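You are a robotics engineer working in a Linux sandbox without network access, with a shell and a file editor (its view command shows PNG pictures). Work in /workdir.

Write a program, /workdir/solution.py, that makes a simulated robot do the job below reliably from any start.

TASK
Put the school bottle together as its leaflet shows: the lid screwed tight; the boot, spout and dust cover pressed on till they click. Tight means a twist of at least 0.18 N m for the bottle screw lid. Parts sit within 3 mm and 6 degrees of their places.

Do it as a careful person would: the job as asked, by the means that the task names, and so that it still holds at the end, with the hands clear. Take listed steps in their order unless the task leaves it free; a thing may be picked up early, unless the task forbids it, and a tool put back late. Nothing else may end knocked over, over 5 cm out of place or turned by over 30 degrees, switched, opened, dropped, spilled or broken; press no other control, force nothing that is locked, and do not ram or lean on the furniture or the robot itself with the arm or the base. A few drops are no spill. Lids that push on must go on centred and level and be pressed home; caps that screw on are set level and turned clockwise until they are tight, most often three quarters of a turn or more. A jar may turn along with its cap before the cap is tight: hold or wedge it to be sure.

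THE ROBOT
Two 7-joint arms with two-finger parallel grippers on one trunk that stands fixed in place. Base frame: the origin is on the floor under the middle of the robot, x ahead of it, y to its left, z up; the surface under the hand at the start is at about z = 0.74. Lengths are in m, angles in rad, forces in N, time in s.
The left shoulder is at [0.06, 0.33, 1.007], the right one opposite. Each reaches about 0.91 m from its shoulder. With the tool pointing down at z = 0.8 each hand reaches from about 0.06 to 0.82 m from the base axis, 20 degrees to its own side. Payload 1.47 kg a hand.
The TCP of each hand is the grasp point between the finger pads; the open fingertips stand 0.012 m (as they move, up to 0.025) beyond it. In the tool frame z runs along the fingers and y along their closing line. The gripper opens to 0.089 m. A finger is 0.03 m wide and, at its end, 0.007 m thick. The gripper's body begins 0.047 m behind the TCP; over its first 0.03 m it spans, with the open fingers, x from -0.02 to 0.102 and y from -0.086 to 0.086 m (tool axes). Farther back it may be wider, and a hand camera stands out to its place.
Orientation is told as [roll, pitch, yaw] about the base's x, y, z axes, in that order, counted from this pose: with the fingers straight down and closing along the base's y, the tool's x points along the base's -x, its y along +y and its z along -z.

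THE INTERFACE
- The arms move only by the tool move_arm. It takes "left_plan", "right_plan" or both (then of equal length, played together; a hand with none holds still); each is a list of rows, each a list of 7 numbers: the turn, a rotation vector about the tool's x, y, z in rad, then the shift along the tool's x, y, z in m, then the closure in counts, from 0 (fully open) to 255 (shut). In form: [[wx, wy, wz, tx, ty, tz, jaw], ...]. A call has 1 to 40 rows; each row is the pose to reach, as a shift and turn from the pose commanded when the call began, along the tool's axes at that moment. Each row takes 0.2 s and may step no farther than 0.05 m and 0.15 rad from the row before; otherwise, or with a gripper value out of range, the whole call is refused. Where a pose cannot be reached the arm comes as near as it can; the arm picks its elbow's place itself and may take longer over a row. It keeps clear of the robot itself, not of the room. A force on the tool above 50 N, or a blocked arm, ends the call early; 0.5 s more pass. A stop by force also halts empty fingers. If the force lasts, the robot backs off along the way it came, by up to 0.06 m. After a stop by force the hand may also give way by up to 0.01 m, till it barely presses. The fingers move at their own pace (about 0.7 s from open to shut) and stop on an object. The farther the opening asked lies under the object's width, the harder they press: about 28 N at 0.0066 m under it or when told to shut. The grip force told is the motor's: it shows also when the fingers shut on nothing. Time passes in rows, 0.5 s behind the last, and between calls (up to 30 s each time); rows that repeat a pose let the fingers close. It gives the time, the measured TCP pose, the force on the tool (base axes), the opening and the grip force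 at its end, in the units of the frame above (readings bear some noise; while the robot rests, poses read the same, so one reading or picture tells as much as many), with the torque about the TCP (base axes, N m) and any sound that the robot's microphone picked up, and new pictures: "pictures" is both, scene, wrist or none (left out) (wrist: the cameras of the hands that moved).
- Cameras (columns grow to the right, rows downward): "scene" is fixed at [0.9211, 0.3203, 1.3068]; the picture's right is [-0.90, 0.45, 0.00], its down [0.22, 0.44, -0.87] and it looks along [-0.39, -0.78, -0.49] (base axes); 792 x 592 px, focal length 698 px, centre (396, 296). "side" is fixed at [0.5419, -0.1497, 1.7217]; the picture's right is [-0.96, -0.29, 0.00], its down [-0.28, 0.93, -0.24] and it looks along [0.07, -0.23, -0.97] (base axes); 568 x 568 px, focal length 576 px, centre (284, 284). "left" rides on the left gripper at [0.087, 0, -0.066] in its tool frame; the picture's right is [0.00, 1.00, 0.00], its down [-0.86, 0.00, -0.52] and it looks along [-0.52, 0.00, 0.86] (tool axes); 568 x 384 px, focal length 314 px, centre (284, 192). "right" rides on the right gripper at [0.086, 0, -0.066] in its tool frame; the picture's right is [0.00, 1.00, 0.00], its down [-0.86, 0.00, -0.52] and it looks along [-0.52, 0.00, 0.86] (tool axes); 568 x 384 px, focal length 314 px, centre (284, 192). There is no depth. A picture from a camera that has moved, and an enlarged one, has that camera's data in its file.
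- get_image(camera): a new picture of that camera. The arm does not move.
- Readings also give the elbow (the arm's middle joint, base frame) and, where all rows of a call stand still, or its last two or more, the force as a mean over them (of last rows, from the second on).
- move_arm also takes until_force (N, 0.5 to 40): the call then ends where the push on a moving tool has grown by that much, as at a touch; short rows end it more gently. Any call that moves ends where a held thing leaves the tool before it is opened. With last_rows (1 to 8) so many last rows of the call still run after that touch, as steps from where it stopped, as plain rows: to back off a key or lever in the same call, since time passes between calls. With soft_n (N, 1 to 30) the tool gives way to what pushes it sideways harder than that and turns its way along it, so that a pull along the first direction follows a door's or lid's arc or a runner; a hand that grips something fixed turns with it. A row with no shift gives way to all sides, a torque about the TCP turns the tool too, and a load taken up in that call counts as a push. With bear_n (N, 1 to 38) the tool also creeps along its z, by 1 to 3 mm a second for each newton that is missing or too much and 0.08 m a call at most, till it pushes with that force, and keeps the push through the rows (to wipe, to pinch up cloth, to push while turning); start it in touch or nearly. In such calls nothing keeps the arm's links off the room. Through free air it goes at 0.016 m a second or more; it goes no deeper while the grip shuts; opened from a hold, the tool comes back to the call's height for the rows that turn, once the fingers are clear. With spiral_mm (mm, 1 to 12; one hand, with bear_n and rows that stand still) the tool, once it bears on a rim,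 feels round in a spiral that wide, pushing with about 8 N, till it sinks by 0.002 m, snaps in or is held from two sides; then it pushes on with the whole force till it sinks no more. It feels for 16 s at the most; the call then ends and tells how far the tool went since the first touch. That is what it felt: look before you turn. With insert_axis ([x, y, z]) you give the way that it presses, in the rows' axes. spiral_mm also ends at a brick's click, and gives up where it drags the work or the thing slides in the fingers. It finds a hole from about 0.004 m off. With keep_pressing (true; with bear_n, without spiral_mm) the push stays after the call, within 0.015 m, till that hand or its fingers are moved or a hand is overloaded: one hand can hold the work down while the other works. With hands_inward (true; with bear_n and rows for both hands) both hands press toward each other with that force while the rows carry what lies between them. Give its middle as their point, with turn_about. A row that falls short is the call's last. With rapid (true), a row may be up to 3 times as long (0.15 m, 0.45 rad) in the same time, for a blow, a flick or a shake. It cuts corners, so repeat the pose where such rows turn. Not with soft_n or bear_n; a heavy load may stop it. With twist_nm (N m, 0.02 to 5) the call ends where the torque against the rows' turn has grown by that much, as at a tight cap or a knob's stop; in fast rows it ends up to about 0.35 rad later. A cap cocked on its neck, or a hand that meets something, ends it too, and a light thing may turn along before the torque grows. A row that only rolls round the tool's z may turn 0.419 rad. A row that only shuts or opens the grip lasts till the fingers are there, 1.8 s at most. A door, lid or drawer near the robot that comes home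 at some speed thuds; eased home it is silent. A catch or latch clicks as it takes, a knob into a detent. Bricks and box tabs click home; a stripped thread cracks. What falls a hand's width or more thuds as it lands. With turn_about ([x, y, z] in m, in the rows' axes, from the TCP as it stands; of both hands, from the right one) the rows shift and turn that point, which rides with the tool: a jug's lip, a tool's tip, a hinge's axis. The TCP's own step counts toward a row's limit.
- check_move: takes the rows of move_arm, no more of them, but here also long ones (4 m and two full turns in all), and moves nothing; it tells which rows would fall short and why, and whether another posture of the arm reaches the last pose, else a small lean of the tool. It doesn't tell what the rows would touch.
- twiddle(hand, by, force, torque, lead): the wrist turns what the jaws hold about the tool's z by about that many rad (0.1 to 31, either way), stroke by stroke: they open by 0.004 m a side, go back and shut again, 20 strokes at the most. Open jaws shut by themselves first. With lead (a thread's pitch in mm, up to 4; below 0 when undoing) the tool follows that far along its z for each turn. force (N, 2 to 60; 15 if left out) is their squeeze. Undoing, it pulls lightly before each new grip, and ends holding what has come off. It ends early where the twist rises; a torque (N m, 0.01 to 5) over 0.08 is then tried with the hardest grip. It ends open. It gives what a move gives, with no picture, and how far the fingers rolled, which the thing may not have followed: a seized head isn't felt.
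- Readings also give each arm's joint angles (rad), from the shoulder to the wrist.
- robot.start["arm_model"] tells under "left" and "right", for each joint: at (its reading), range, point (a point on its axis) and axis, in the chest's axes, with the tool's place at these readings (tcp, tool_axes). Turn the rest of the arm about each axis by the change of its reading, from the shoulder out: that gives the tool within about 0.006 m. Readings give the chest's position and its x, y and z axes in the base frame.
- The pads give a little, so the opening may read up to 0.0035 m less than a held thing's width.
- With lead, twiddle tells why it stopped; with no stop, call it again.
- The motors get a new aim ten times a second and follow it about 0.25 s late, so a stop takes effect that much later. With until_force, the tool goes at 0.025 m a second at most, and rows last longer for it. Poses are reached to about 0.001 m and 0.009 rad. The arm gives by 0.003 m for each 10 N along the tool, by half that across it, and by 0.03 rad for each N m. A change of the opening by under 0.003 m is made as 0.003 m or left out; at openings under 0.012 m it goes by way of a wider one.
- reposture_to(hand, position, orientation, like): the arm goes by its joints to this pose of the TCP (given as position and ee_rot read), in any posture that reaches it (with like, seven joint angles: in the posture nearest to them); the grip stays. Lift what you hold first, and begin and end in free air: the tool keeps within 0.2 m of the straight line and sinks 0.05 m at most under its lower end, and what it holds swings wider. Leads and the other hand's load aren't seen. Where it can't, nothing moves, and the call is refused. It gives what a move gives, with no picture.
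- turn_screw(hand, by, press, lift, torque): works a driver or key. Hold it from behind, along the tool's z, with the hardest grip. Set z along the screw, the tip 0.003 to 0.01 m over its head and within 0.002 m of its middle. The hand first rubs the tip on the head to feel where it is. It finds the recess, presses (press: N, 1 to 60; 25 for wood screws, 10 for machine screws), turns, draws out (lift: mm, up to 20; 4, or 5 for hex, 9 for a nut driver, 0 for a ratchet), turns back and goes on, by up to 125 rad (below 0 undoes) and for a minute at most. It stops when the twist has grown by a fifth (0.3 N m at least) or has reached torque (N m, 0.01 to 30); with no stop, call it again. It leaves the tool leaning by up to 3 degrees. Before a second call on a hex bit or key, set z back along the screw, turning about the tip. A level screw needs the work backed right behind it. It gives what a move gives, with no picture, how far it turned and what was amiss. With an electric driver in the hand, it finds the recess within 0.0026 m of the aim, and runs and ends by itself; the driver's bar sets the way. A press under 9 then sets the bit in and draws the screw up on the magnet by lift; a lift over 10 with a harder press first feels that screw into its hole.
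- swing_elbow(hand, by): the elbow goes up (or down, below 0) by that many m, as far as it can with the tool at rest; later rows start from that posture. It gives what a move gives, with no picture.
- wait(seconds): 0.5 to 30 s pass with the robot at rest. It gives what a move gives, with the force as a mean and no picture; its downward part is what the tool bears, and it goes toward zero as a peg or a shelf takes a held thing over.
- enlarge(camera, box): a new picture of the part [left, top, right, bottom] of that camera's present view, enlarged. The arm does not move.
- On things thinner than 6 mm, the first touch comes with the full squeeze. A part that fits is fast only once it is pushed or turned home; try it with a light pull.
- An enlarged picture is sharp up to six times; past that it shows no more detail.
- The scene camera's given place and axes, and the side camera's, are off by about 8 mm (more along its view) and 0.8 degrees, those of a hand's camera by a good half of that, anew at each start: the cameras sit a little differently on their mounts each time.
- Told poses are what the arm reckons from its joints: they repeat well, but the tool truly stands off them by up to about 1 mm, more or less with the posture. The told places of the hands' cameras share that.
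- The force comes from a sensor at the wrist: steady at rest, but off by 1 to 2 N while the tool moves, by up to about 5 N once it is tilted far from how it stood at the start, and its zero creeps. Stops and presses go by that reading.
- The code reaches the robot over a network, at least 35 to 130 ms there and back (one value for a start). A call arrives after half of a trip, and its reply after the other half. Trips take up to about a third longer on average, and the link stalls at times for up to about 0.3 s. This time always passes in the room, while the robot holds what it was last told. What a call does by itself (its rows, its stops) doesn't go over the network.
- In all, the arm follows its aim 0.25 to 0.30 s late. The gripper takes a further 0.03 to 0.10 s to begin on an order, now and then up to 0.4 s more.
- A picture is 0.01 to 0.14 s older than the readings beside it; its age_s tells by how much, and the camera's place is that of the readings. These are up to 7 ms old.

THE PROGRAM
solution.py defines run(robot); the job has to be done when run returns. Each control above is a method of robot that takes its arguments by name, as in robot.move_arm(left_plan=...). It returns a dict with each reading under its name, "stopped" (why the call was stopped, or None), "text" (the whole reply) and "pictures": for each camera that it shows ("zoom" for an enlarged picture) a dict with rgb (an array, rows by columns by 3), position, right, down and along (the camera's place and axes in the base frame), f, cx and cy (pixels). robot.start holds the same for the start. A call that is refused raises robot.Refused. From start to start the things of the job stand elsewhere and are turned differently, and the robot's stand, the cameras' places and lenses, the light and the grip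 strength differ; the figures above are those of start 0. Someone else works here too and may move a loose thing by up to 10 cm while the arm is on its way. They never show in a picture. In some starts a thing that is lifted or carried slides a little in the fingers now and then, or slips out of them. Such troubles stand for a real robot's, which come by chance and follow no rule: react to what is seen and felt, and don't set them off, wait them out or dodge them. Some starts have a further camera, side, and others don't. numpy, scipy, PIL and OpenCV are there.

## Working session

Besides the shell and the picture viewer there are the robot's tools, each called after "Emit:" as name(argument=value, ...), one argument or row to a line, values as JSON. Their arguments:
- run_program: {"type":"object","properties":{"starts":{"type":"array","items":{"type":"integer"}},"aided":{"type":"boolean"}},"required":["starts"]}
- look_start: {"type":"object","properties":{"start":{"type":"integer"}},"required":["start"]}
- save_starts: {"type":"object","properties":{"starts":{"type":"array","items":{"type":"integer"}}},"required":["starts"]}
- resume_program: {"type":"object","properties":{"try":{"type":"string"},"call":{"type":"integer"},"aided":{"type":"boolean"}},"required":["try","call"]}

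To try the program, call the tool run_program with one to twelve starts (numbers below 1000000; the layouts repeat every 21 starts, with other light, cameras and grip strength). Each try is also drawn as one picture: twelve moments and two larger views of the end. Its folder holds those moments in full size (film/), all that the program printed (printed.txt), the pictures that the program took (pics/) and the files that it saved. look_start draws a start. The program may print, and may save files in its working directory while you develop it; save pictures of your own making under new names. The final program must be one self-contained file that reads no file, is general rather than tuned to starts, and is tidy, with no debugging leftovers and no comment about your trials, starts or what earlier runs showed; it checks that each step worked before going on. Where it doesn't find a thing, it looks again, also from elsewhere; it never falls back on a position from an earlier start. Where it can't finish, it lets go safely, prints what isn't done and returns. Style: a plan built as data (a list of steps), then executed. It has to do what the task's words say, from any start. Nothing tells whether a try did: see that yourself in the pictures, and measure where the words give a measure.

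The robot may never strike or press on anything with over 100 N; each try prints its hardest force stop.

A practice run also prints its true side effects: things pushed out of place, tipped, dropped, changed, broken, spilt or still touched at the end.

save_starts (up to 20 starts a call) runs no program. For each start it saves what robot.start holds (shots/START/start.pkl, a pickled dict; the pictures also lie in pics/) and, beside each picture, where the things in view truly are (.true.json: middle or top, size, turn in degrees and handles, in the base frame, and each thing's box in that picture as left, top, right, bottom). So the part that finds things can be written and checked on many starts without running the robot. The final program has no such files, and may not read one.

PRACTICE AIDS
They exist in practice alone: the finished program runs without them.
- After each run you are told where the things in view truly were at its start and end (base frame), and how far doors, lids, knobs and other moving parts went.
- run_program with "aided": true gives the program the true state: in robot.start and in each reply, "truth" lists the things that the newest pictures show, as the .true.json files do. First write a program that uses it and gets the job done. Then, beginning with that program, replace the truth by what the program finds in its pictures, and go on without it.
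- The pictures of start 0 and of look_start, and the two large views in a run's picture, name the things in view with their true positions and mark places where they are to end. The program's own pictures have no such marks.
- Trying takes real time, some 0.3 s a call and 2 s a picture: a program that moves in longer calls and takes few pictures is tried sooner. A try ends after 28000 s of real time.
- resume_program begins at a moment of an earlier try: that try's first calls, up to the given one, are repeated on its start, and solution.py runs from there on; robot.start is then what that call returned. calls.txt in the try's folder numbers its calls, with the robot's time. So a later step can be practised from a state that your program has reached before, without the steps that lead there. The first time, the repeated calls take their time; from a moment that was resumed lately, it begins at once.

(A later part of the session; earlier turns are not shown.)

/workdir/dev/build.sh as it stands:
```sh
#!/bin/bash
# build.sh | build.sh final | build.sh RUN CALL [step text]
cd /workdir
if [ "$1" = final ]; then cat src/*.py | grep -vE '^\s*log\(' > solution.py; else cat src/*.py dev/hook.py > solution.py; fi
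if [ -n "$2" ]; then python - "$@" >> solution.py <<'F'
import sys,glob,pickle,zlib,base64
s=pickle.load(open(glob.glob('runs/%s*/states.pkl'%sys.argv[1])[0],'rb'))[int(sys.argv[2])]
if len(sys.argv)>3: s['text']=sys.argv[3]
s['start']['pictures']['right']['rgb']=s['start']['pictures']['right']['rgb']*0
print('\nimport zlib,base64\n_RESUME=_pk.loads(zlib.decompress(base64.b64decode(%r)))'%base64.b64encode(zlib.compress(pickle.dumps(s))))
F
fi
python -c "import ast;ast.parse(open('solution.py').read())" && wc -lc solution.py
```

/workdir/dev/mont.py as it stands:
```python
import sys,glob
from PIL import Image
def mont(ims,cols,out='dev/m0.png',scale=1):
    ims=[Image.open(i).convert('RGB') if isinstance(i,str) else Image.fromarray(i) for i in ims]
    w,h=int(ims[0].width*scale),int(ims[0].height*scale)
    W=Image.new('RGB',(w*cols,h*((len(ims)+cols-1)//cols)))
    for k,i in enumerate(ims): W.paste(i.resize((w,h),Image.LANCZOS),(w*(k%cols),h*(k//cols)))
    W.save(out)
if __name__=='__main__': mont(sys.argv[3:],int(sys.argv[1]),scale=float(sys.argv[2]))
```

```bash
cd /workdir; sed -n 1,340p src/60_job.py
```

```text
# ---------------------------------------------------------------- handling

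LEAD = 0.37 * MM    # how far the lid sinks for each radian
TIGHT = 0.3         # N m to tighten it to


class Job(Bench):
    holding = False

    def hold_pose(self, place):
        """The left hand round the bottle between boot and band, nearly level, its camera on top.

        It comes in at an angle to its arm, which keeps the wrist joints off their ends.
        """
        yaw = bearing(place - self.left.shoulder) - 0.4
        return Pose(flat(place) + (self.level + 0.052) * UP - 0.006 * heading(yaw), tool(yaw + np.pi, 0.14 - np.pi / 2))

    def spot_worth(self, spot, work):
        """How well a spot suits the work: both hands reach it, and it is clear of the parts and the edge."""
        cell = np.clip((spot - self.grid[0, 0])[:2] / self.cell, 0, np.array(self.room.shape) - 1)
        margin = self.room[tuple(cell.astype(int))]
        left, right = (np.linalg.norm(flat(spot - arm.shoulder)) for arm in (self.left, self.right))
        if margin < 0.045 or left > 0.82 or not 0.3 < right < 0.6:
            return -np.inf
        ahead = unit(flat(self.hold_pose(spot).axis))
        worth = 2 * min(margin, 0.07) + 0.3 * min(margin, 0.11)
        for part, pose in self.places.items():
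            offset = flat(pose.apply(part.middle) - spot)
            distance = np.linalg.norm(offset)
            if part is not work:
                worth -= 5 * max(0, 0.06 + (0.035 if part is BOTTLE else part.size) - distance)
            if part not in (work, BOTTLE):
                worth -= 0.7 * max(0, 0.14 - distance)
            if part in (LID, SPOUT, COVER):
                worth -= 1.5 * max(0, 0.13 - np.linalg.norm(offset - np.clip(offset @ ahead, -0.25, 0) * ahead))
        return worth - 5 * max(0, 0.15 - np.linalg.norm(flat(self.clutter - spot), axis=1).min(initial=1))

    def choose_spot(self, work):
        spot = max(self.grid[::2, ::2].reshape(-1, 3), key=lambda spot: self.spot_worth(spot, work))
        log("spot", spot, self.spot_worth(spot, work))
        if self.spot_worth(spot, work) == -np.inf:
            raise Retry("there is no clear spot in reach of both hands")
        self.spot = flat(spot) + self.level * UP

    def survey(self):
        self.park_left()
        views = self.survey_views()
        self.camera.balance(views)
        rough = {part: found[0][0] for part in PARTS
                 if (found := candidates(views, part, self.level, [0.0])) and found[0][1] > 0.55}
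        calibrate(views, rough, 5 * MM, 0.008)
        log("mount", self.camera.mount * 1e3, len(rough))
        self.places, self.upright = {}, set(PARTS)
        self.search(views)

    def feel_table(self):
        arm = self.right
        self.choose_spot(BOOT)
        arm.opening = 0.0
        touch = min((Pose(self.spot + fingertip(0) * UP, tool(arm.middle_yaw(self.spot) + swing))
                     for swing in np.linspace(-2.4, 2.4, 13)),
                    key=lambda pose: -self.clearance([pose], 0.02, self.obstacles()))
        self.travel(touch + 0.06 * UP)
        arm.move(touch + 0.012 * UP, until_force=6)
        touched = not arm.move(touch + -0.015 * UP, step=0.0015, until_force=3)
        rise = arm.pose.p[2] - fingertip(0) - 0.5 * MM - self.level
        log("table", rise)
        arm.move(touch + 0.06 * UP)
        if not touched or rise > 0.01:
            raise Retry("there is no bare table at the chosen spot")
        self.level += rise
        self.spot = self.spot + rise * UP
        self.places = {part: pose + rise * UP for part, pose in self.places.items()}

    # ---- taking a part

    def grasp_at(self, part, pose, R):
        """The tool pose that has the part between the pads, their lowest corner at the part's grip height."""
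        slope = R[:, 0] @ pose.axis
        across = -0.007 * np.clip(slope / 0.4, -1, 1)
        crossing = pose.apply((part.tip + (0.015 - abs(across)) * abs(slope)) * UP)
        return Pose(crossing - R @ [across, 0, fingertip(part.width)], R)

    def backed(self, part, grasp):
        """The pose from which the fingers go straight in to the grasp."""
        behind = grasp.local(self.places[part].apply(part.cloud))[:, 2].min()
        return grasp + (behind - fingertip(part.width) - 0.03) * grasp.axis

    def plan_grasp(self, part):
        arm, pose, options = self.right, self.places[part], []
        others = self.obstacles(part)
        if LOOP in part.members:
            along_loop = bearing(pose.R @ part.members[LOOP].R[:, 0])
            yaws = along_loop + np.add.outer([0, np.pi], np.linspace(-0.3, 0.3, 5)).ravel()
        else:
            yaws = arm.middle_yaw(pose.p) + np.linspace(-2.6, 2.6, 27)
        for yaw, pitch in itertools.product(yaws, (0, -0.1, -0.2, -0.3, -0.42, -0.55, -0.7, -0.85, 0.15, 0.3, 0.5)):
            grasp = self.grasp_at(part, pose, tool(yaw, pitch))
            above = self.backed(part, grasp)
            if arm.reaches(grasp + 0.01 * UP) and arm.reaches(above):
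                cost = abs(pitch) + 0.01 * abs(arm.swing(grasp) - arm.swing(arm.pose)) + 0.02 * (pitch > 0)
                options.append((cost, grasp, above))
        best, best_cost = None, np.inf
        for cost, grasp, above in sorted(options, key=lambda option: option[0]):
            if cost >= best_cost:
                break
            way = arm.line(above, grasp, 0.02) + [above]
            gap = self.clearance(way, part.width + 0.02, others)
            cost += 4 * max(0, 0.03 - gap) + 100 * max(0, 0.008 - gap)
            cost += 6 * max(0, 0.035 - self.clearance(way, part.width + 0.02, self.clutter))
            if cost < best_cost and gap > 0.001:
                best, best_cost = grasp, cost
        if best is None:
            raise Retry(f"no way to take the {part.name}")
        log("grasp", part, arm.swing(best), arm.angles(best)[1:], best_cost)
        return best

    @staticmethod
    def opening_for(part, width):
        return min(WIDEST, max(part.width, width - 0.004) + 0.02)

    def take(self, part, planned, width):
        """Grip the part as planned, wherever the camera now shows it, and lift it."""
        arm, grip = self.right, self.places[part].inverse() * planned
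        arm.opening = self.opening_for(part, width)
        self.travel(self.backed(part, planned))
        grasp = self.locate(self.check_places(self.look()), part) * grip
        arm.move(self.backed(part, grasp))
        if not arm.move(grasp, step=0.005, until_force=6):
            raise Retry(f"the hand met something on its way to the {part.name}")
        pose = self.locate(self.look(), part)
        arm.settle(pose * grip, 0.5 * MM)
        arm.grip(width - max(0.012, part.give + 0.004))
        log("closed", part, arm.width, arm.squeeze, arm.force, arm.joints)
        del self.places[part]
        if arm.squeeze < 3 or not arm.opening < arm.width < width + 0.003:
            raise Retry(f"the {part.name} is not between the fingers")
        arm.held, self.in_hand = part, arm.pose.inverse() * pose
        self.in_hand.p[1] -= self.in_hand.apply(part.middle)[1]
        if not arm.move(arm.pose + 0.012 * UP):
            raise Retry(f"the {part.name} did not come up")

    def pick(self, part):
        self.set_upright(part)
        self.take(part, self.plan_grasp(part), part.width)

    # ---- a part that has fallen over

    def turning_grips(self, part, lean, height):
        """Grips at a height of a part that lies at a lean, each with the most upright pose that it can set down.

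        The best come first. The last ones can only carry the part as it lies.
        """
        fallen, girth, options = part.resting(lean, 0, 0 * UP), part.girth(height), []
        tipping = lean - 0.5 if lean > 2 else 0.9 * np.arctan2(part.girth(0), part.height)
        ends = [part.resting(less, 0, 0 * UP) for less in np.arange(0, tipping, 0.1)] + [fallen]
        for yaw, pitch, across, depth in itertools.product((0, np.pi), np.arange(-1.2, 1.21, 0.1),
                                                           (-0.008, 0, 0.008), (0.004, 0.008, 0.012)):
            R = tool(yaw, pitch)
            grasp = Pose(fallen.apply(height * UP) - R @ [across, 0, fingertip(girth) - depth], R)
            grip = fallen.inverse() * grasp
            if headroom(grasp, girth) > 0 and self.clearance([grip], girth + 0.004, part.cloud) > 0.0015:
                end = next(end for end in ends if headroom(end * grip, girth) > -0.006)
                drop = max(0, -headroom(end * grip, girth))
                options.append((end.lean + 20 * drop + 10 * (abs(across) - depth), grip, end + drop * UP))
        return [option[1:] for option in sorted(options, key=lambda option: option[0])]

    def plan_turn(self, part, place):
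        """How to take a fallen part and set it down at `place`, as upright as the hand can turn it.

        Returns the two tool poses and the part's width at the grip. To reach one that lies far out, the hand
        rolls round it or takes it near its foot.
        """
        arm, pose = self.right, self.places[part]
        others, centre = np.vstack([self.obstacles(part), self.clutter]), flat(pose.apply(part.middle))
        spins = np.arange(0, 2 * np.pi, 0.3) if pose.lean > 3 else [bearing(pose.axis)]
        lies = [part.resting(pose.lean, spin, centre + self.level * UP) for spin in spins]
        sideways = arm.middle_yaw(place) + np.add.outer([0, 0.4, -0.4, 0.8, -0.8], [np.pi / 2, -np.pi / 2]).ravel()

        def forearm_clear(pose):
            forearm = np.linspace(arm.wrist(pose), arm.shoulder, 12)
            return np.linalg.norm(forearm[:, None] - others[::10], axis=2).min() > 0.075

        def first_free(poses, opening):
            ways = ([pose, pose + -0.06 * pose.axis, pose + 0.05 * UP] for pose in poses)
            return next((way[0] for way in ways if all(map(arm.reaches, way)) and forearm_clear(way[0])
                         and self.clearance(way, opening, others) > 0.006), None)

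        for height in (part.waist, min(part.waist, 0.025)):
            girth, grips = part.girth(height), self.turning_grips(part, pose.lean, height)
            opening = self.opening_for(part, girth)
            for roll, (grip, end) in itertools.product((0, 0.25, -0.25, 0.5, -0.5), grips):
                grasps = (lie * Pose(0 * UP, turn(roll * UP)) * grip for lie in lies)
                grasp = first_free((grasp for grasp in grasps
                                    if min(headroom(grasp, gap, self.level) for gap in (girth, opening)) > 0), opening)
                put = grasp and first_free((Pose(place, turn(spin * UP)) * end * grip for spin in sideways), opening)
                if put:
                    log("turn", part, np.degrees(pose.lean), np.degrees(end.lean), height, roll, arm.angles(grasp), arm.swing(grasp), arm.angles(put), arm.swing(put), grip.inverse().apply(height * UP) * 1e3)
                    return grasp, put, girth
        raise Retry(f"no way to take the fallen {part.name}")

    def straighten(self):
        """Rise and point the fingers down again the way they leant, so that the wrist does not turn over."""
        arm = self.right
        self.travel(arm.drawn_in(Pose(flat(arm.pose.p) + (self.level + 0.15) * UP, tool(arm.angles(arm.pose)[0]))))
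        log("  joints", arm.joints)

    def set_upright(self, part):
        """Make sure that a part stands on its foot, turning it back with a new grip for each quarter turn."""
        point = self.place(part).apply(part.middle)
        for _ in range(5):
            if part in self.upright or not part.leans:
                return self.upright.add(part)
            self.examine(part, point)
            if self.places[part].lean < 0.2:
                return self.upright.add(part)
            point = self.free_place()
            grasp, put, girth = self.plan_turn(part, point)
            self.take(part, grasp, girth)
            self.straighten()
            self.set_down(put, 0.04)
            self.straighten()
            self.right.untwist()
        raise Retry(f"the {part.name} does not stay upright")

    # ---- putting a part

    def see_load(self, view):
        """Measure how the held part sits in the fingers now."""
        part, axes = self.right.held.gripped(self.in_hand.R[1], self.right.width), view.hand.R
        taken = view.hand * self.in_hand
        fits = [fit([view], part, taken + -sunk * UP, SLID_IN_HAND, axes, 4 * MM) for sunk in (0, 0.006, 0.012)]
        rough, _ = max(fits, key=lambda item: item[1])
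        pose, support = fit_either(self.zoom(view, part, rough), part, taken, STILL_IN_HAND, SLID_IN_HAND, axes, rough)
        share = coverage(view, part, pose) or 0
        log("load", part, support, share)
        if support < 0.3 or share < 0.15:
            raise Retry(f"the {part.name} is not in the fingers as it was taken")
        self.in_hand = view.hand.inverse() * pose

    def release(self):
        arm, part = self.right, self.right.held
        self.places[part] = arm.pose * self.in_hand
        arm.grip(max(part.width, arm.width) + 0.012)
        arm.held = None
        self.withdraw()

    def withdraw(self):
        """Back the open fingers out along their axis, till they are over the things near them."""
        arm = self.right
        cloud = self.obstacles()
        near = cloud[np.linalg.norm(flat(cloud - arm.pose.p), axis=1) < 0.04]
        depth = fingertip(0) + 0.012 - arm.pose.local(near)[:, 2].min(initial=1)
        if depth > 0:
            arm.move(arm.drawn_in(arm.pose + -min(depth, 0.12) * arm.pose.axis), step=0.015)

    def aside(self, pose, distance):
        """The pose, moved so that the camera sees past the held part to what would lie under it."""
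        return pose + -distance * unit(flat(pose.R[:, 0]))

    def peek(self, over):
        """The pose beside `over` that shows the camera most of the work."""
        work = self.work
        points = self.places[work].apply(work.cloud[work.cloud[:, 2] > work.height - 0.03])

        def worth(distance):
            pose = self.aside(over, distance)
            view = copy.copy(self.first_view)
            view.told = pose * self.hand_from_camera.inverse()
            seen = view.sees(points, [(fingers(self.right.width), pose), (self.right.held.solids, pose * self.in_hand)])
            return seen.mean() - 3 * abs(distance) - (not self.right.reaches(pose))

        return self.aside(over, max(np.arange(-0.06, 0.061, 0.005), key=worth))

    def plan_put(self, foot, rise):
        """The tool pose that has the held part's foot at `foot`, coming down by `rise`."""
        arm, part, options = self.right, self.right.held, []
        others = np.vstack([self.obstacles(self.work), self.clutter])
        for spin in np.radians(np.arange(0, 360, 5)):
            put = Pose(foot, turn(spin * UP)) * self.in_hand.inverse()
            way = [put, put + rise * UP, self.aside(put + rise * UP, 0.04)]
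            if not all(map(arm.reaches, way)):
                continue
            cost = 50 * max(0, 0.02 - self.clearance(way, part.width + 0.012, others, load=False))
            if part is LOOP:
                cost += abs(wrap(spin - bearing(foot - self.left.shoulder) + np.pi / 2))
            cost += 0.1 * abs(arm.swing(put) - (2.4 if part is LID else arm.swing(arm.pose)))
            options.append((cost, spin))
        if not options:
            raise Retry(f"no way to bring the {part.name} to its place")
        return turn(min(options)[1] * UP)

    def set_down(self, put, rise):
        """Lower the hand to a pose, or till what it holds meets the table, and let go."""
        self.travel(put + rise * UP)
        self.right.move(put + -0.003 * UP, step=0.002, until_force=3)
        log("stand", (self.right.pose.p - put.p) * 1e3, self.right.width, self.right.joints)
        self.release()

    def stand(self, place):
        part, pose = self.right.held, Pose(place, self.plan_put(place, 0.02))
        self.set_down(pose * self.in_hand.inverse(), 0.02)
        self.places[part] = pose

    def take_to_spot(self, part):
        self.choose_spot(part)
        self.pick(part)
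        self.stand(self.spot)
        self.work = part

    def calibrate_on_boot(self):
        """Look at the boot from three sides: it stands in one place only if the camera's mount is right."""
        arm, views, before = self.right, [], self.camera.mount
        for swing in np.array([2.1, 0.0, -2.1]) * (1 if arm.swing(arm.pose) > 0 else -1):
            over = Pose(self.place(BOOT).p + 0.07 * UP, tool(arm.middle_yaw(self.spot) + swing))
            while self.clearance([over], arm.width, self.obstacles(BOOT)) < 0.015:
                over = over + 0.02 * UP
            self.travel(over)
            view = self.look()
            self.places[BOOT], score = slide_to_match(view, BOOT, self.places[BOOT], 0.015, self.bodies(BOOT))
            if score < 0.4:
                raise Retry("the boot is not where it was")
            views.append(self.zoom(view, BOOT, self.places[BOOT]))
        poses = {BOOT: fit(views, BOOT, self.places[BOOT], ON_TABLE, reach=4 * MM)[0]}
        calibrate(views, poses, 3 * MM, 1e-5)
        supports = [fit([view], BOOT, poses[BOOT], [1e-5] * 6, reach=MM)[1] for view in views]
        log("mount", self.camera.mount * 1e3, np.array(supports))
        log("locate", BOOT, poses[BOOT], 0, 0)
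        if min(supports) < 0.4:
            self.camera.mount = before
            raise Retry("the views of the boot do not agree")
        self.places.update(poses)

    def lower(self, put):
        """Lower the held part toward its seat, pushing if it fits tightly. Returns how far short it is."""
        arm, part = self.right, self.right.held
        # Beside the basket's flange the fingertips meet the neck, so it slides the last bit by itself.
        enough = 0.007 if part is BASKET else part.short + 0.002
        arm.move(put + -MM * UP, step=0.002, until_force=3)
        log("lowered", part, (arm.pose.p - put.p) * 1e3, arm.force, arm.width)
```

```bash
cd /workdir; sed -n 341,700p src/60_job.py; cat dev/hook.py
```

```text
        for _ in range(60):
            if arm.pose.p[2] - put.p[2] < enough or arm.force[2] > 0.55 * arm.squeeze:
                break
            arm.push(put, 2.5 * MM)
            log("  pushed", (arm.pose.p - put.p) * 1e3, arm.force)
        arm.relax()
        return arm.pose.p[2] - put.p[2]

    def work_is_there(self):
        share = coverage(self.look(), self.work, self.places[self.work], self.bodies(self.work))
        log("there", self.work, share)
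        return share is None or share > 0.25

    def bring(self, part):
        """Take the part and leave it on the work, trying a little to each side if it does not enter."""
        arm, rise = self.right, part.entry - part.seat + 0.012
        self.pick(part)
        offsets = [0 * UP, 0 * UP] + [1.5 * MM * heading(angle) for angle in np.radians([0, 180, 60, 240, 120, 300])]
        for offset in offsets:
            R = self.plan_put(self.place(self.work).p + part.seat * UP, rise)
            self.travel(self.peek(Pose(self.places[self.work].p + (part.seat + rise) * UP, R) * self.in_hand.inverse()))
            view = self.look()
            self.see_load(view)
            put = Pose(self.locate(view, self.work).p + part.seat * UP + offset, R) * self.in_hand.inverse()
            arm.move(put + rise * UP, step=0.012, until_force=8)
            arm.settle(put + (rise - 0.007) * UP)
            short = self.lower(put)
            if short < (0.003 if part is COVER else part.entry - part.seat - 0.0025) and self.work_is_there():
                self.upright.discard(part)
                return self.release()
            arm.move(put + rise * UP, step=0.004)
        raise Retry(f"the {part.name} does not go on")

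    def overlook(self, height):
        """Look down on the work from just over the given height."""
        arm, foot = self.right, self.place(self.work).p
        yaw = arm.middle_yaw(foot) + np.clip(arm.swing(arm.pose), -2.5, 2.5)
        self.travel(arm.drawn_in(Pose(foot + (height + 0.035) * UP, tool(yaw))))
        return self.look()

    def inspect(self, part, short):
        """Whether the part sits on the work, about `short` over its seat. If so it counts to the work from now on."""
        under = self.work.under if part in self.work.members else self.work
        foot = self.place(self.work)
        spin = bearing(foot.R.T @ self.places[part].R[:, 0]) if part in self.places else 0.0
        seat = Pose((part.seat + short) * UP, turn(spin * UP))
        both = under.plus(part, seat)
        view, screens = self.overlook(both.height), self.bodies(self.work, part)
        foot, _, close = self.measure(view, both, foot, screens)
        screens.append((under.solids, foot))
        pose, support = fit_either(close, part, foot * seat, ON_TABLE, ON_BOTTLE, screens=screens)
        share, off = coverage(view, part, pose, screens) or 0, foot.inverse() * pose + -seat.p
        log("inspect", part, foot, _, "off", off.p * 1e3, np.degrees(pose.lean), support, share)
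        proud = off.p[2] + part.width / 2 * np.sin(pose.lean)
        if support < 0.35 or share < 0.15 or proud > 3 * MM or np.linalg.norm(flat(off.p)) > part.play + 2.5 * MM:
            return False
        self.places = {other: place for other, place in self.places.items() if other not in (self.work, part)}
        self.work = under.plus(part, Pose(flat(off.p) + (part.seat + max(0, short + off.p[2])) * UP,
                                          turn(bearing(off.R[:, 0]) * UP)))
        self.places[self.work] = foot
        return True

    def push_down(self, part, done):
        """Push on the part with the fingertips, harder step by step, till `done` says so.

        The bottle's rim is too thin for that: they close on its neck and push on its shoulder.
        """
        arm, by_neck, ledge = self.right, part is BOTTLE, part.seat + (part.ledge or part.height)
        highest = max(self.work.height, 0 if part in self.work.members else part.entry + part.height)
        foot = self.locate(self.overlook(highest), self.work).p
        home = Pose(foot + (ledge + fingertip(part.rim)) * UP, tool(arm.angles(arm.pose)[0]))
        over = home + (highest - ledge + 0.006) * UP
        arm.grip(part.rim + 0.012 * by_neck)
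        arm.settle(over)
        if by_neck:
            if not arm.move(home + 0.004 * UP, step=0.004, until_force=6):
                raise Retry("the hand met something on its way to the neck")
            arm.grip(part.rim - 0.012)
            if abs(arm.width - part.rim) > 0.004:
                raise Retry("the neck is not between the fingers")
        if not arm.move(home + -0.003 * UP, step=0.0015, until_force=3):
            for _ in range(60):
                arm.push(home, 2.5 * MM)
                log("  press", (arm.pose.p - home.p) * 1e3, arm.force, arm.width)
                short = arm.pose.p[2] - home.p[2]
                if done(short) or arm.force[2] > 40 or short < -0.004 or arm.stopped and not arm.lost_touch:
                    break
            arm.relax()
        if by_neck:
            arm.grip(part.rim + 0.012)
        arm.move(over + 0.006 * UP, step=0.005)

    def perched(self, part):
        """Whether the part is on the work already, home or not."""
        if part in self.upright and part in self.places:
            return False
        view, foot = self.overlook(max(self.work.height, part.entry + part.height)), self.place(self.work)
        poses = [Pose(foot.p + height * UP, turn(spin * UP))
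                 for height in np.arange(part.seat, part.entry + 0.004, 0.003) for spin in part.spins(0, 24)]
        shares = [coverage(view, part, pose, self.bodies(part)) or 0 for pose in poses]
        log("perched", part, max(shares))
        if max(shares) > 0.45:
            self.places[part] = poses[np.argmax(shares)]
        return max(shares) > 0.45

    def put_on(self, part):
        if not self.perched(part):
            self.bring(part)
        if not self.inspect(part, part.short):
            if not self.perched(part):
                raise Retry(f"the {part.name} has come off")
            self.push_down(part, lambda short: short < part.short + 0.002 and self.right.force[2] > 10)
            if not self.inspect(part, part.short):
                raise Retry(f"the {part.name} is not in its place")

    def press(self, part):
        """Press till the part clicks.

        A pop tells that the part or the boot has come loose, and calls for one more click. A push on the lid
        gives that of the boot.
        """
        def clicked(*_):
            return self.sounds.count("snap") > self.sounds.count("pop")

        for pushed in (part, LID if LID in self.work.members else part):
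            if not clicked():
                self.push_down(pushed, clicked)
        if not self.inspect(part, 0.0):
            raise Retry(f"the {part.name} is not in its place")
        if not clicked():
            raise Retry(f"the {part.name} did not click home")
        self.sounds.clear()

    # ---- the lid

    def park_left(self):
        self.left.move(Pose(self.left.shoulder + [0.3, -0.08, 0.08], tool(0.5)), step=0.04)
        self.holding = False

    def hold_bottle(self):
        arm, grasp = self.left, self.hold_pose(self.place(self.work).p)
        back = -unit(flat(grasp.axis))
        self.travel(self.right.drawn_in(self.right.pose + (0.06 * UP - 0.11 * back)))
        self.holding = True
        arm.move(grasp + 0.12 * back + 0.2 * UP)
        if not arm.move(grasp + 0.09 * back, until_force=12):
            raise Retry("the left hand met something")
        grasp = self.hold_pose(self.locate(self.overlook(self.work.height), self.work).p)
        if not arm.move(grasp, step=0.005, until_force=8):
            raise Retry("the left hand met something")
        arm.settle(grasp, 0.5 * MM)
        arm.grip(0.04)
        log("left", (arm.pose.p - grasp.p) * 1e3, arm.width, arm.squeeze, arm.force)
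        if not 0.049 < arm.width < 0.057:
            raise Retry("the left hand has not got the bottle")

    def let_go_bottle(self):
        arm, back = self.left, -unit(flat(self.left.pose.axis))
        if self.holding:
            arm.grip(WIDEST)
            arm.move(arm.pose + 0.1 * back, step=0.015)
            arm.move(arm.pose + 0.03 * back + 0.2 * UP)
            self.park_left()

    def stroke(self, axis):
        """Turn the lid clockwise as far as the wrist goes. Returns the angle, and whether it got tight."""
        arm, start = self.right, self.right.swing(self.right.pose)

        def turned(angles):
            poses = (arm.aim.turned(turn(-angle * UP), axis) + -LEAD * angle * UP for angle in angles)
            return list(itertools.takewhile(lambda pose: arm.reaches(pose) and arm.swing(pose) > -SWING, poses))

        while poses := turned(0.05 * np.arange(1, 37)):
            arm.play(poses, loaded=True, twist_nm=0.13)
            log("turn", start - arm.swing(arm.pose), arm.pose.p * 1e3, arm.force, arm.moment, bool(arm.stopped))
            for _ in range(8 if arm.stopped else 0):
                arm.play((turned([0.02]) or [arm.aim]) * 2, loaded=True)
                log("tighten", arm.moment)
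                if arm.moment[2] > TIGHT:
                    return start - arm.swing(arm.pose), True
        return start - arm.swing(arm.pose), False

    def grip_lid(self, axis, height, swing):
        arm = self.right
        grasp = self.grasp_at(LID, Pose(axis + height * UP), tool(arm.middle_yaw(axis) + swing))
        if not arm.move(grasp, step=0.004, **({"until_force": 6} if arm.pose.p[2] > grasp.p[2] + 0.004 else {})):
            raise Retry("the hand met something on its way to the lid")
        arm.settle(grasp)
        arm.grip(LID.width - 0.012)
        if abs(arm.width - LID.width) > 0.003:
            raise Retry("the lid is not between the fingers")
        return grasp

    def screw_tight(self):
        arm = self.right
        self.hold_bottle()
        foot = self.place(self.work).p
        arm.opening = LID.width + 0.012
        self.travel(Pose(foot + (self.work.height + 0.035) * UP, tool(arm.middle_yaw(foot) + 2.6)))
        axis, height, turned = self.locate(self.look(), self.work).p, self.work.members[LID].p[2], 0.0
        while True:
            grasp = self.grip_lid(axis, max(height - LEAD * turned, LID.seat), 2.6)
            for _ in range(6):
                if arm.force[2] < 7 and turned == 0:
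                    arm.push(grasp, 2 * MM)
            angle, tight = self.stroke(axis)
            turned += angle
            arm.relax()
            arm.grip(LID.width + 0.012)
            if tight or turned > 24 or angle < 1:
                break
        log("screwed", turned, tight)
        self.withdraw()
        if not tight:
            raise Retry("the lid does not get tight")
        if not self.inspect(LID, 0.0):
            raise Retry("the lid is tight before it is down")

    # ---- when something has gone wrong

    def free_hands(self):
        """Set down what the right hand holds, or open it where it is, and take the left hand away."""
        arm, part = self.right, self.right.held
        if not part or arm.squeeze < 3:
            arm.held = None
            arm.grip(arm.width + 0.012)
            self.withdraw()
        elif part in self.upright:
            arm.untwist()
            self.stand(self.free_place())
        else:
            self.set_down(arm.pose + (self.level - (arm.pose * self.in_hand).apply(part.cloud)[:, 2].min()) * UP, 0.02)
        arm.untwist()
        self.let_go_bottle()

    def free_place(self):
        """Bare table in easy reach, away from the edge and from all things."""
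        points, room = self.grid[::2, ::2].reshape(-1, 3), self.room[::2, ::2].ravel()
        usable = (room > 0.04) & (np.linalg.norm(flat(points - self.right.shoulder - AHEAD), axis=1) < 0.26)
        if not usable.any():
            raise Retry("there is no free place on the table")
        points, room = flat(points[usable]) + self.level * UP, room[usable]
        things = np.vstack([self.obstacles()[::20], self.clutter, self.spot])
        gaps = np.linalg.norm(flat(points[:, None] - things), axis=2).min(1)
        reach = np.linalg.norm(flat(points - self.right.shoulder), axis=1)
        return points[np.argmax(np.minimum(gaps, 0.09) + np.minimum(room, 0.12) - 3 * np.maximum(0, reach - 0.58))]

    def regroup(self):
        """Empty the hands, look at everything anew, and bring the work back if it stands badly."""
        self.free_hands()
        self.search(self.survey_views())
        if self.work and SPOUT not in self.work.members:
            self.spot = self.place(self.work).p
            if self.spot_worth(self.spot, self.work) < -0.1:
                self.take_to_spot(self.work)

    def retire(self):
        self.free_hands()
        self.travel(self.right.rest)


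# ---------------------------------------------------------------- the plan

PLAN = [
    ("find the parts and a clear spot", Job.survey),
    ("feel the height of the table", Job.feel_table),
    ("stand the boot on the clear spot", Job.take_to_spot, BOOT),
    ("check the camera against the boot", Job.calibrate_on_boot),
    ("set the bottle in the boot", Job.put_on, BOTTLE),
    ("press the bottle into the boot", Job.press, BOTTLE),
    ("slide the grip band down the bottle", Job.put_on, BAND),
    ("lay the carry loop round the neck", Job.put_on, LOOP),
    ("hang the fruit basket in the mouth", Job.put_on, BASKET),
    ("set the lid on the neck", Job.put_on, LID),
    ("hold the bottle and screw the lid tight", Job.screw_tight),
    ("let go of the bottle", Job.let_go_bottle),
    ("set the spout on the lid", Job.put_on, SPOUT),
    ("press the spout home", Job.press, SPOUT),
    ("set the dust cover over the spout", Job.put_on, COVER),
    ("press the dust cover home", Job.press, COVER),
    ("take the hands clear", Job.retire),
]
ATTEMPTS = 8


def run(robot):
    job = Job(robot)

    def attempt(text, *actions):
        try:
            for action in actions:
                action()
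        except (Retry, robot.Refused) as trouble:
            print(f"{text}: {trouble}")
            log("RETRY", str(trouble))
            return False
        return True

    for number, (text, method, *arguments) in enumerate(PLAN):
        log("==", text)
        step = partial(method, job, *arguments)
        if not (attempt(text, step) or any(attempt(text, job.regroup, step) for _ in range(ATTEMPTS - 1))):
            attempt("let go", job.retire)
            print("not done: " + "; ".join(step[0] for step in PLAN[number:]))
            return
    print("done")


import pickle as _pk, traceback as _tb, time as _time
_TN={'bottle boot':BOOT,'school bottle':BOTTLE,'grip band':BAND,'carry loop':LOOP,'fruit basket insert':BASKET,'bottle screw lid':LID,'drinking spout':SPOUT,'dust cover':COVER}
_S=dict(truth={},n=0,pics=[],lines=[],t=0,k=0)
def _fmt(x):
    if isinstance(x,Part): return x.name
    if isinstance(x,Pose): return _fmt(x.p*1e3)+('' if x.lean<.002 else ' lean %.1f'%np.degrees(x.lean))
    if isinstance(x,np.ndarray): return '['+' '.join('%.*f'%(1 if np.abs(x).max()>3 else 2,v) for v in x.ravel())+']'
    if isinstance(x,(float,np.floating)): return '%.4f'%x if abs(x)<.1 else '%.2f'%x
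    if isinstance(x,str) and '\n' in x: return ' | '.join(l[:200] for l in x.split('\n') if l.startswith(('left_joint','right_joint','left_elbow')) or not l.startswith(("left_","right_","chest","time_s","stops so")))
    return str(x)[:160]
def _true(part):
    t=_S['truth'].get(part if part in PARTS else BOTTLE)
    if not t: return ''
    a=np.radians(t['yaw']); p=np.array(t['centre'])-(0.012*heading(a) if part is LOOP else 0)
    return ' T[%.0f %.0f %.0f] tilt %s'%(p[0]*1e3,p[1]*1e3,t['foot_top_z'][0]*1e3,t['tilt'])
_RESUME=None
def _work(j): return j.work and [(q.name,v.p,v.R) for q,v in j.work.members.items()]
def _state(j):
    d={k:v for k,v in vars(j).items() if isinstance(v,(bool,int,float,np.ndarray,np.floating,str))}
    return dict(upright=[q.name for q in j.upright],plain=d,places={q.name:(v.p,v.R) for q,v in j.places.items()},work=_work(j),mount=j.camera.mount,cast=j.camera.cast,opening=(j.right.opening,j.left.opening),start=_S['start'])
def log(*a):
    if a[0]=='==': _S.setdefault('states',{})[_S['n']]=dict(_state(_S['job']),text=a[1])
    parts=[x for x in a if isinstance(x,Part)]
    a=a+((_S['job'].right.joints,) if a[0]=='==' else ())
    _S['lines'].append('%3d/%-3d '%(_S['n'],len(_S['pics']))+' '.join(_fmt(x) for x in a)+(_true(parts[0]) if parts and a[0] in('locate','search','inspect','load','perched') else ''))
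class _Proxy:
    def __init__(s,r): s._r=r; s.start=r.start; s.Refused=r.Refused
    def __getattr__(s,name):
        f=getattr(s._r,name)
        def call(**k):
            r=f(**k); _S['n']+=1
            if r.get('truth') is not None and r.get('pictures'): _S['truth']={_TN[t['name']]:t for t in r['truth'] if t['name'] in _TN}
            for cam,p in (r.get('pictures') or {}).items():
                j=_S['job']
                _S['pics'].append(dict(n=_S['n'],cam=k.get('camera'),kind=cam,pic={**p,'rgb':cv2.imencode('.png',p['rgb'])[1]},read={q:v for q,v in r.items() if q not in('pictures','text')},hand=1,work=_work(j),width=j.right.width,hfc=(j.hand_from_camera.p,j.hand_from_camera.R),mount=j.camera.mount.copy(),cast=j.camera.cast,level=j.level,places={q.name:(v.p,v.R) for q,v in j.places.items()},held=j.right.held and (j.right.held.name,j.in_hand.p,j.in_hand.R)))
            t=r.get('text','')
            odd=[l[:200] for l in t.split('\n') if l.startswith('heard') or 'reach' in l or 'clear of' in l]
            if r.get('stopped') and 'as much as was asked' not in r['stopped']: odd.append(r['stopped'][:200])
            if odd: log('   !',*odd,np.array(r.get('right_joint angles',[0])))
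            return r
        return call
_init=Job.__init__
def _init2(s,robot):
    _S['start']={**robot.start,'pictures':{'right':robot.start['pictures']['right']}} if not _RESUME else _RESUME['start']
    if _RESUME: robot.start=_RESUME['start']
    _init(s,robot); _S['job']=s
    if _RESUME:
        r=robot.wait(seconds=.5); N={q.name:q for q in PARTS}
        for arm,o in zip((s.right,s.left),_RESUME['opening']): arm.read(r); arm.aim=arm.pose; arm.opening=o
        for k,(n,p,R) in enumerate(_RESUME['work'] or []): s.work=s.work.plus(N[n],Pose(p,R)) if k else N[n]
        if s.work: N[s.work.name]=s.work
        vars(s).update(_RESUME['plain']); s.places={N[k]:Pose(*v) for k,v in _RESUME['places'].items()}
        s.upright={N[k] for k in _RESUME['upright'] if k in N}
        s.camera.mount,s.camera.cast=_RESUME['mount'],_RESUME['cast']
        del PLAN[:[p[0] for p in PLAN].index(_RESUME['text'])]
Job.__init__=_init2
_run=run
def run(robot):
    t=_time.process_time()
    try: _run(_Proxy(robot))
    except Exception: log(_tb.format_exc()[-900:].replace('\n',' | ')); print(_tb.format_exc()[-500:])
    finally:
        open('log.txt','w').write('\n'.join(_S['lines'])+'\ncpu %.0f\n'%(_time.process_time()-t)); _pk.dump(_S['pics'],open('pics.pkl','wb')); _pk.dump(_S.get('states'),open('states.pkl','wb'))
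```

Emit:
run_program(
  starts=[30003],
)

```text
start 30003: the program ran to its end; ended at 1301 s after 602 calls; force stops 0; side effects: none; picture: runs/062_start30003/film.png
truly, at the start (base frame, m): bottle boot middle [0.666, -0.389, 0.755], turned -139.0 degrees; grip band middle [0.663, -0.521, 0.751], turned -57.0 degrees; carry loop middle [0.437, -0.446, 0.744], turned -137.0 degrees; fruit basket insert middle [0.779, -0.366, 0.771], turned -6.0 degrees; school bottle middle [0.889, -0.255, 0.813], turned -131.0 degrees; bottle screw lid middle [0.557, -0.488, 0.755], turned -127.0 degrees; drinking spout middle [0.542, -0.272, 0.752], turned -168.0 degrees; dust cover middle [0.686, -0.285, 0.757], turned -115.0 degrees; green felt marker middle [0.302, -0.588, 0.748], turned -41.0 degrees; pink felt marker middle [0.338, -0.624, 0.748], turned -48.0 degrees; red felt marker middle [0.383, -0.668, 0.748], turned -43.0 degrees; blue felt marker middle [0.419, -0.705, 0.748], turned -49.0 degrees; yellow marker cap middle [0.238, -0.691, 0.759], turned -45.0 degrees; purple marker cap middle [0.194, -0.648, 0.759], turned -45.0 degrees; red marker cap middle [0.154, -0.687, 0.759], turned -45.0 degrees; marker stand middle [0.265, -0.838, 0.762], turned -135.0 degrees
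truly, at the end (base frame, m): bottle boot middle [0.64, -0.172, 0.755], turned -115.0 degrees; grip band middle [0.639, -0.171, 0.825], turned -24.0 degrees; carry loop middle [0.64, -0.183, 0.873], turned -88.0 degrees; fruit basket insert middle [0.64, -0.173, 0.862], turned 2.0 degrees; school bottle middle [0.64, -0.172, 0.818], turned -118.0 degrees; bottle screw lid middle [0.64, -0.172, 0.895], turned 157.0 degrees; drinking spout middle [0.614, -0.242, 0.751], turned -159.0 degrees; dust cover middle [0.686, -0.285, 0.757], turned -115.0 degrees; green felt marker middle [0.302, -0.588, 0.748], turned -41.0 degrees; packed supply bin middle [0.673, 0.43, 0.906], turned -51.0 degrees; pink felt marker middle [0.338, -0.624, 0.748], turned -48.0 degrees; red felt marker middle [0.383, -0.668, 0.748], turned -43.0 degrees; backpack middle [0.632, 0.379, 0.796], turned 135.0 degrees
hang the fruit basket in the mouth: the fruit basket is not where it was
set the spout on the lid: the spout has slipped out of the fingers
set the spout on the lid: the hand met something on its way
set the spout on the lid: the hand met something on its way
set the spout on the lid: the hand met something on its way
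set the spout on the lid: the hand met something on its way
set the spout on the lid: the hand met something on its way
set the spout on the lid: the hand met something on its way
set the spout on the lid: the assembled bottle has slipped out of the fingers
not done: set the spout on the lid; press the spout home; set the dust cover over the spout; press the dust cover home; take the hands clear
```

```bash
cd /workdir; cat dev/lib.py; cat dev/bleach1.py; cat dev/ed.py; ls runs | tail -8; ls dev
```

```text
import glob,pickle,sys,time,json
sys.path.insert(0,'/workdir/dev')
from mont import mont
for _f in sorted(glob.glob('/workdir/src/*.py')): exec(compile(open(_f).read(),_f,'exec'))
np.set_printoptions(precision=2,suppress=True,linewidth=200)
TN={'bottle boot':BOOT,'school bottle':BOTTLE,'grip band':BAND,'carry loop':LOOP,'fruit basket insert':BASKET,'bottle screw lid':LID,'drinking spout':SPOUT,'dust cover':COVER}
def tposes(truth):
    P={}
    for t in truth:
        if t['name'] in TN:
            a=np.radians(t['yaw']); p=np.r_[t['centre'][:2],.74]
            if t['name']=='carry loop': p-=0.012*heading(a)
            P[TN[t['name']]]=Pose(p,turn(a*UP))
    return P
def draw(view,items,up=1,screens=()):
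    im=cv2.resize(view.rgb,None,fx=up,fy=up,interpolation=cv2.INTER_CUBIC)
    for part,pose in items:
        for p in (view.project(contour(view,part,pose,list(screens)+[(o.solids,q) for o,q in items if o is not part])[0])+.5)*up-.5:
            cv2.circle(im,(int(round(p[0]*16)),int(round(p[1]*16))),8,(255,0,0),-1,cv2.LINE_AA,4)
    return im
def fingers0(p,R,w=.0888):
    e=0.012+np.sqrt(0.055**2-(0.035465-(0.0889-w)/2)**2)-0.042039
    return [([Box((-.017,.017),(s*w/2,s*(w/2+.018)),(-.06,e+.001)) for s in(-1,1)],Pose(p,R))]
PN={p.name:p for p in PARTS}
def load(run):
    import os
    d=sorted(glob.glob('/workdir/runs/%s*'%run))[0]; out=[None]
    for e in pickle.load(open(d+'/pics.pkl','rb')):
        C=Camera(e['cam']); C.mount=e['mount']; C.cast=e['cast']
        v=View({**e['pic'],'rgb':cv2.imdecode(e['pic']['rgb'],1)},C); v.e=e; N=dict(PN); w=None
        for k,(n,p,R) in enumerate(e.get('work') or []): w=w.plus(N[n],Pose(p,R)) if k else N[n]
        if w: N[w.name]=w
        v.work=w; v.places={N[k]:Pose(*q) for k,q in e['places'].items()}
        if 'hand' in e:
            v.hand=v.told*Pose(*e['hfc']); v.screens=[(fingers(e['width']),v.hand)]
            if e['held']: v.places[PN[e['held'][0]]]=v.hand*Pose(*e['held'][1:])
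        out.append(v)
    return out
def show(run,ks,cols=3,scale=1):
    V=load(run); mont([draw(V[k],list(V[k].places.items())) for k in ks],cols,scale=scale)
log=lambda *a:None

def _survey(job):
    job.park_left()
    views=job.survey_views()
    P={}
    for t in job.robot.start['truth']:
        if t['name'] in _TN:
            a=np.radians(t['yaw']); p=np.r_[t['centre'][:2],.74]
            if t['name']=='carry loop': p-=0.012*heading(a)
            P[_TN[t['name']]]=Pose(p,turn(a*UP))
    rough={k:P[k] for k in (BOOT,BOTTLE,BAND,BASKET,LID)}
    calibrate(views,rough,5*MM,0.008); log('mount',job.camera.mount*1e3)
    job.places,job.upright={**P,**rough},set(PARTS)
    job.travel(job.right.rest)
    sc=View(job.robot.get_image(camera='scene')['pictures']['scene'],Camera('scene')); sc.camera.balance([sc])
    job.map_table([sc,sc])
PLAN[0]=('survey',_survey); ATTEMPTS=1
_cov=coverage
def coverage(view,part,pose,screens=(),least=.15):
    c=_cov(view,part,pose,screens,least); log('   cov',part.name,c if c is not None else -1)
    return 1.0
def slide_to_match(view,part,pose,reach,screens=()): return pose,1.0
Job.perched=lambda j,p:False
_fit=fit
def fit(*a,**k):
    p,s=_fit(*a,**k); log('   fit',a[1].name,p,s); return p,0.6+0.4*s
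import re
def sub(f,a,b):
    f='/workdir/'+f; s=open(f).read(); assert s.count(a)==1,(f,a,s.count(a)); open(f,'w').write(s.replace(a,b))
def between(f,a,z,b):
    """replace from the start of a up to (not including) z"""
    f='/workdir/'+f; s=open(f).read(); assert s.count(a)==1,(f,a,s.count(a)); i=s.index(a); j=s.index(z,i+len(a)) if z else len(s); open(f,'w').write(s[:i]+b+s[j:])
G,P,V,A,B,J,H='src/10_geo.py','src/20_parts.py','src/30_view.py','src/40_arm.py','src/50_bench.py','src/60_job.py','dev/hook.py'
059_start7741
060_start0
060_start13
060_start3
060_start8
060_start9
061_start0
062_start30003
base.py
bleach1.py
build.sh
dims.py
drop.py
e.py
e1.py
ed.py
exp1.py
exp2.py
geo0.py
good_058.py
hook.py
kin.py
lay.py
lib.py
lift2.py
lifttest.py
m0.png
m1.png
m2.png
m3.png
mend1.py
mend2.py
mont.py
p.sh
pull.py
pullboot.py
sm.sh
src_058
sum.py
t1.py
t10.py
t11.py
t12.py
t13.py
t2.py
t3.py
t4.py
t5.py
t6.py
t7.py
t8.py
t9.py
topple.py
x1.py
x2.py
x3.py
x4.py
x5.py
x6.py
x7.py
```

View /workdir/runs/062_start30003/film.png

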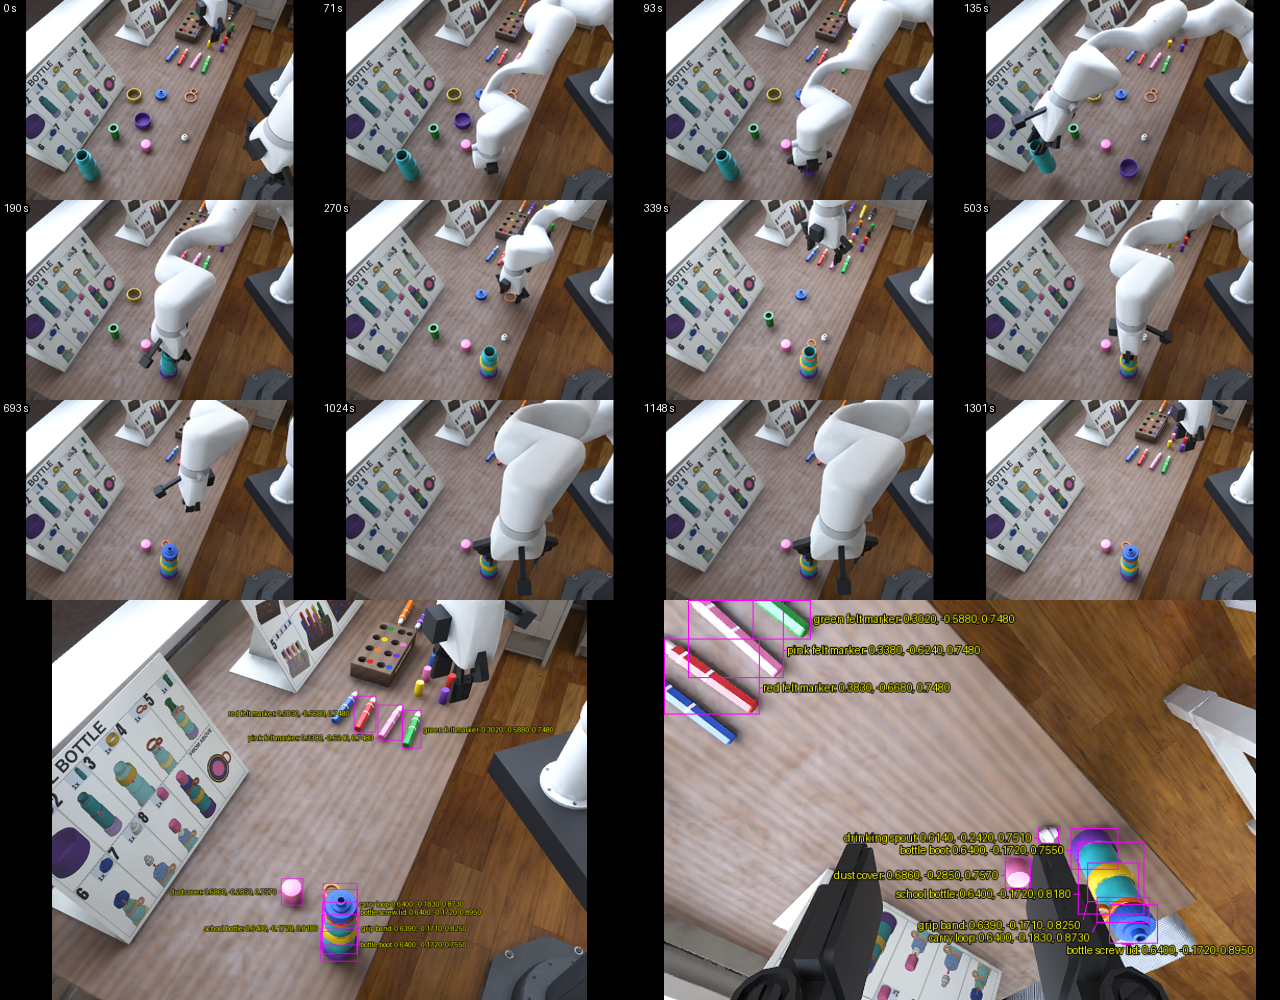

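```bash
cd /workdir; ls runs/062_start30003 runs/062_start30003/film; ls runs/062_start30003/pics | wc -l; wc runs/062_start30003/calls.txt; tail -130 runs/062_start30003/calls.txt | cut -c1-170
```

```text
runs/062_start30003:
calls.txt
film
film.png
pics
printed.txt
solution.py

runs/062_start30003/film:
00_0s.png
01_71s.png
02_93s.png
03_135s.png
04_190s.png
05_270s.png
06_339s.png
07_503s.png
08_693s.png
09_1024s.png
10_1148s.png
11_1301s.png
286
  602  2408 12647 runs/062_start30003/calls.txt
473 908.3 s move_arm
474 910.0 s move_arm
475 911.0 s move_arm
476 911.0 s get_image
477 913.9 s move_arm
478 914.9 s move_arm
479 915.0 s get_image
480 917.8 s move_arm
481 918.8 s move_arm
482 918.9 s get_image
483 922.1 s move_arm
484 923.1 s move_arm
485 923.2 s get_image
486 954.4 s move_arm
487 958.7 s move_arm
488 959.7 s move_arm
489 959.8 s get_image
490 961.9 s move_arm
491 965.5 s move_arm
492 966.3 s move_arm
493 967.1 s move_arm
494 968.9 s move_arm
495 969.7 s move_arm
496 975.1 s reposture_to
497 976.9 s move_arm
498 978.6 s move_arm
499 979.6 s move_arm
500 979.7 s get_image
501 982.6 s move_arm
502 983.6 s move_arm
503 983.6 s get_image
504 986.5 s move_arm
505 987.6 s move_arm
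506 987.6 s get_image
507 990.7 s move_arm
508 991.7 s move_arm
509 991.8 s get_image
510 1023.6 s move_arm
511 1024.6 s move_arm
512 1024.7 s get_image
513 1028.7 s move_arm
514 1030.0 s move_arm
515 1031.0 s move_arm
516 1031.1 s get_image
517 1062.6 s move_arm
518 1067.0 s move_arm
519 1068.0 s move_arm
520 1068.1 s get_image
521 1070.8 s move_arm
522 1074.8 s move_arm
523 1075.9 s move_arm
524 1075.9 s get_image
525 1084.0 s enlarge
526 1085.6 s move_arm
527 1089.4 s move_arm
528 1090.4 s move_arm
529 1093.9 s move_arm
530 1094.7 s move_arm
531 1095.5 s move_arm
532 1097.2 s move_arm
533 1100.8 s move_arm
534 1103.0 s move_arm
535 1104.0 s move_arm
536 1104.1 s get_image
537 1107.0 s move_arm
538 1108.0 s move_arm
539 1108.1 s get_image
540 1111.0 s move_arm
541 1112.1 s move_arm
542 1112.2 s get_image
543 1115.6 s move_arm
544 1116.6 s move_arm
545 1116.6 s get_image
546 1148.4 s move_arm
547 1149.2 s move_arm
548 1150.2 s move_arm
549 1150.3 s get_image
550 1154.3 s move_arm
551 1155.5 s move_arm
552 1156.5 s move_arm
553 1156.6 s get_image
554 1186.3 s move_arm
555 1190.7 s move_arm
556 1191.7 s move_arm
557 1191.7 s get_image
558 1194.4 s move_arm
559 1198.5 s move_arm
560 1199.5 s move_arm
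561 1199.6 s get_image
562 1206.7 s enlarge
563 1208.3 s move_arm
564 1212.1 s move_arm
565 1213.1 s move_arm
566 1216.6 s move_arm
567 1217.4 s move_arm
568 1218.2 s move_arm
569 1219.9 s move_arm
570 1223.7 s move_arm
571 1225.9 s move_arm
572 1226.9 s move_arm
573 1227.0 s get_image
574 1229.9 s move_arm
575 1230.9 s move_arm
576 1231.0 s get_image
577 1234.0 s move_arm
578 1235.0 s move_arm
579 1235.1 s get_image
580 1238.1 s move_arm
581 1239.2 s move_arm
582 1239.2 s get_image
583 1270.5 s move_arm
584 1275.0 s move_arm
585 1276.0 s move_arm
586 1276.1 s get_image
587 1277.3 s enlarge
588 1279.0 s move_arm
589 1283.2 s move_arm
590 1284.2 s move_arm
591 1284.3 s get_image
592 1285.7 s enlarge
593 1287.4 s move_arm
594 1288.4 s move_arm
595 1289.4 s move_arm
596 1290.2 s move_arm
597 1291.6 s move_arm
598 1292.8 s move_arm
599 1293.8 s move_arm
600 1295.7 s move_arm
601 1296.5 s move_arm
602 1301.2 s reposture_to
```

```bash
cd /workdir; dev/build.sh
```

```text
 1745 88109 solution.py
```

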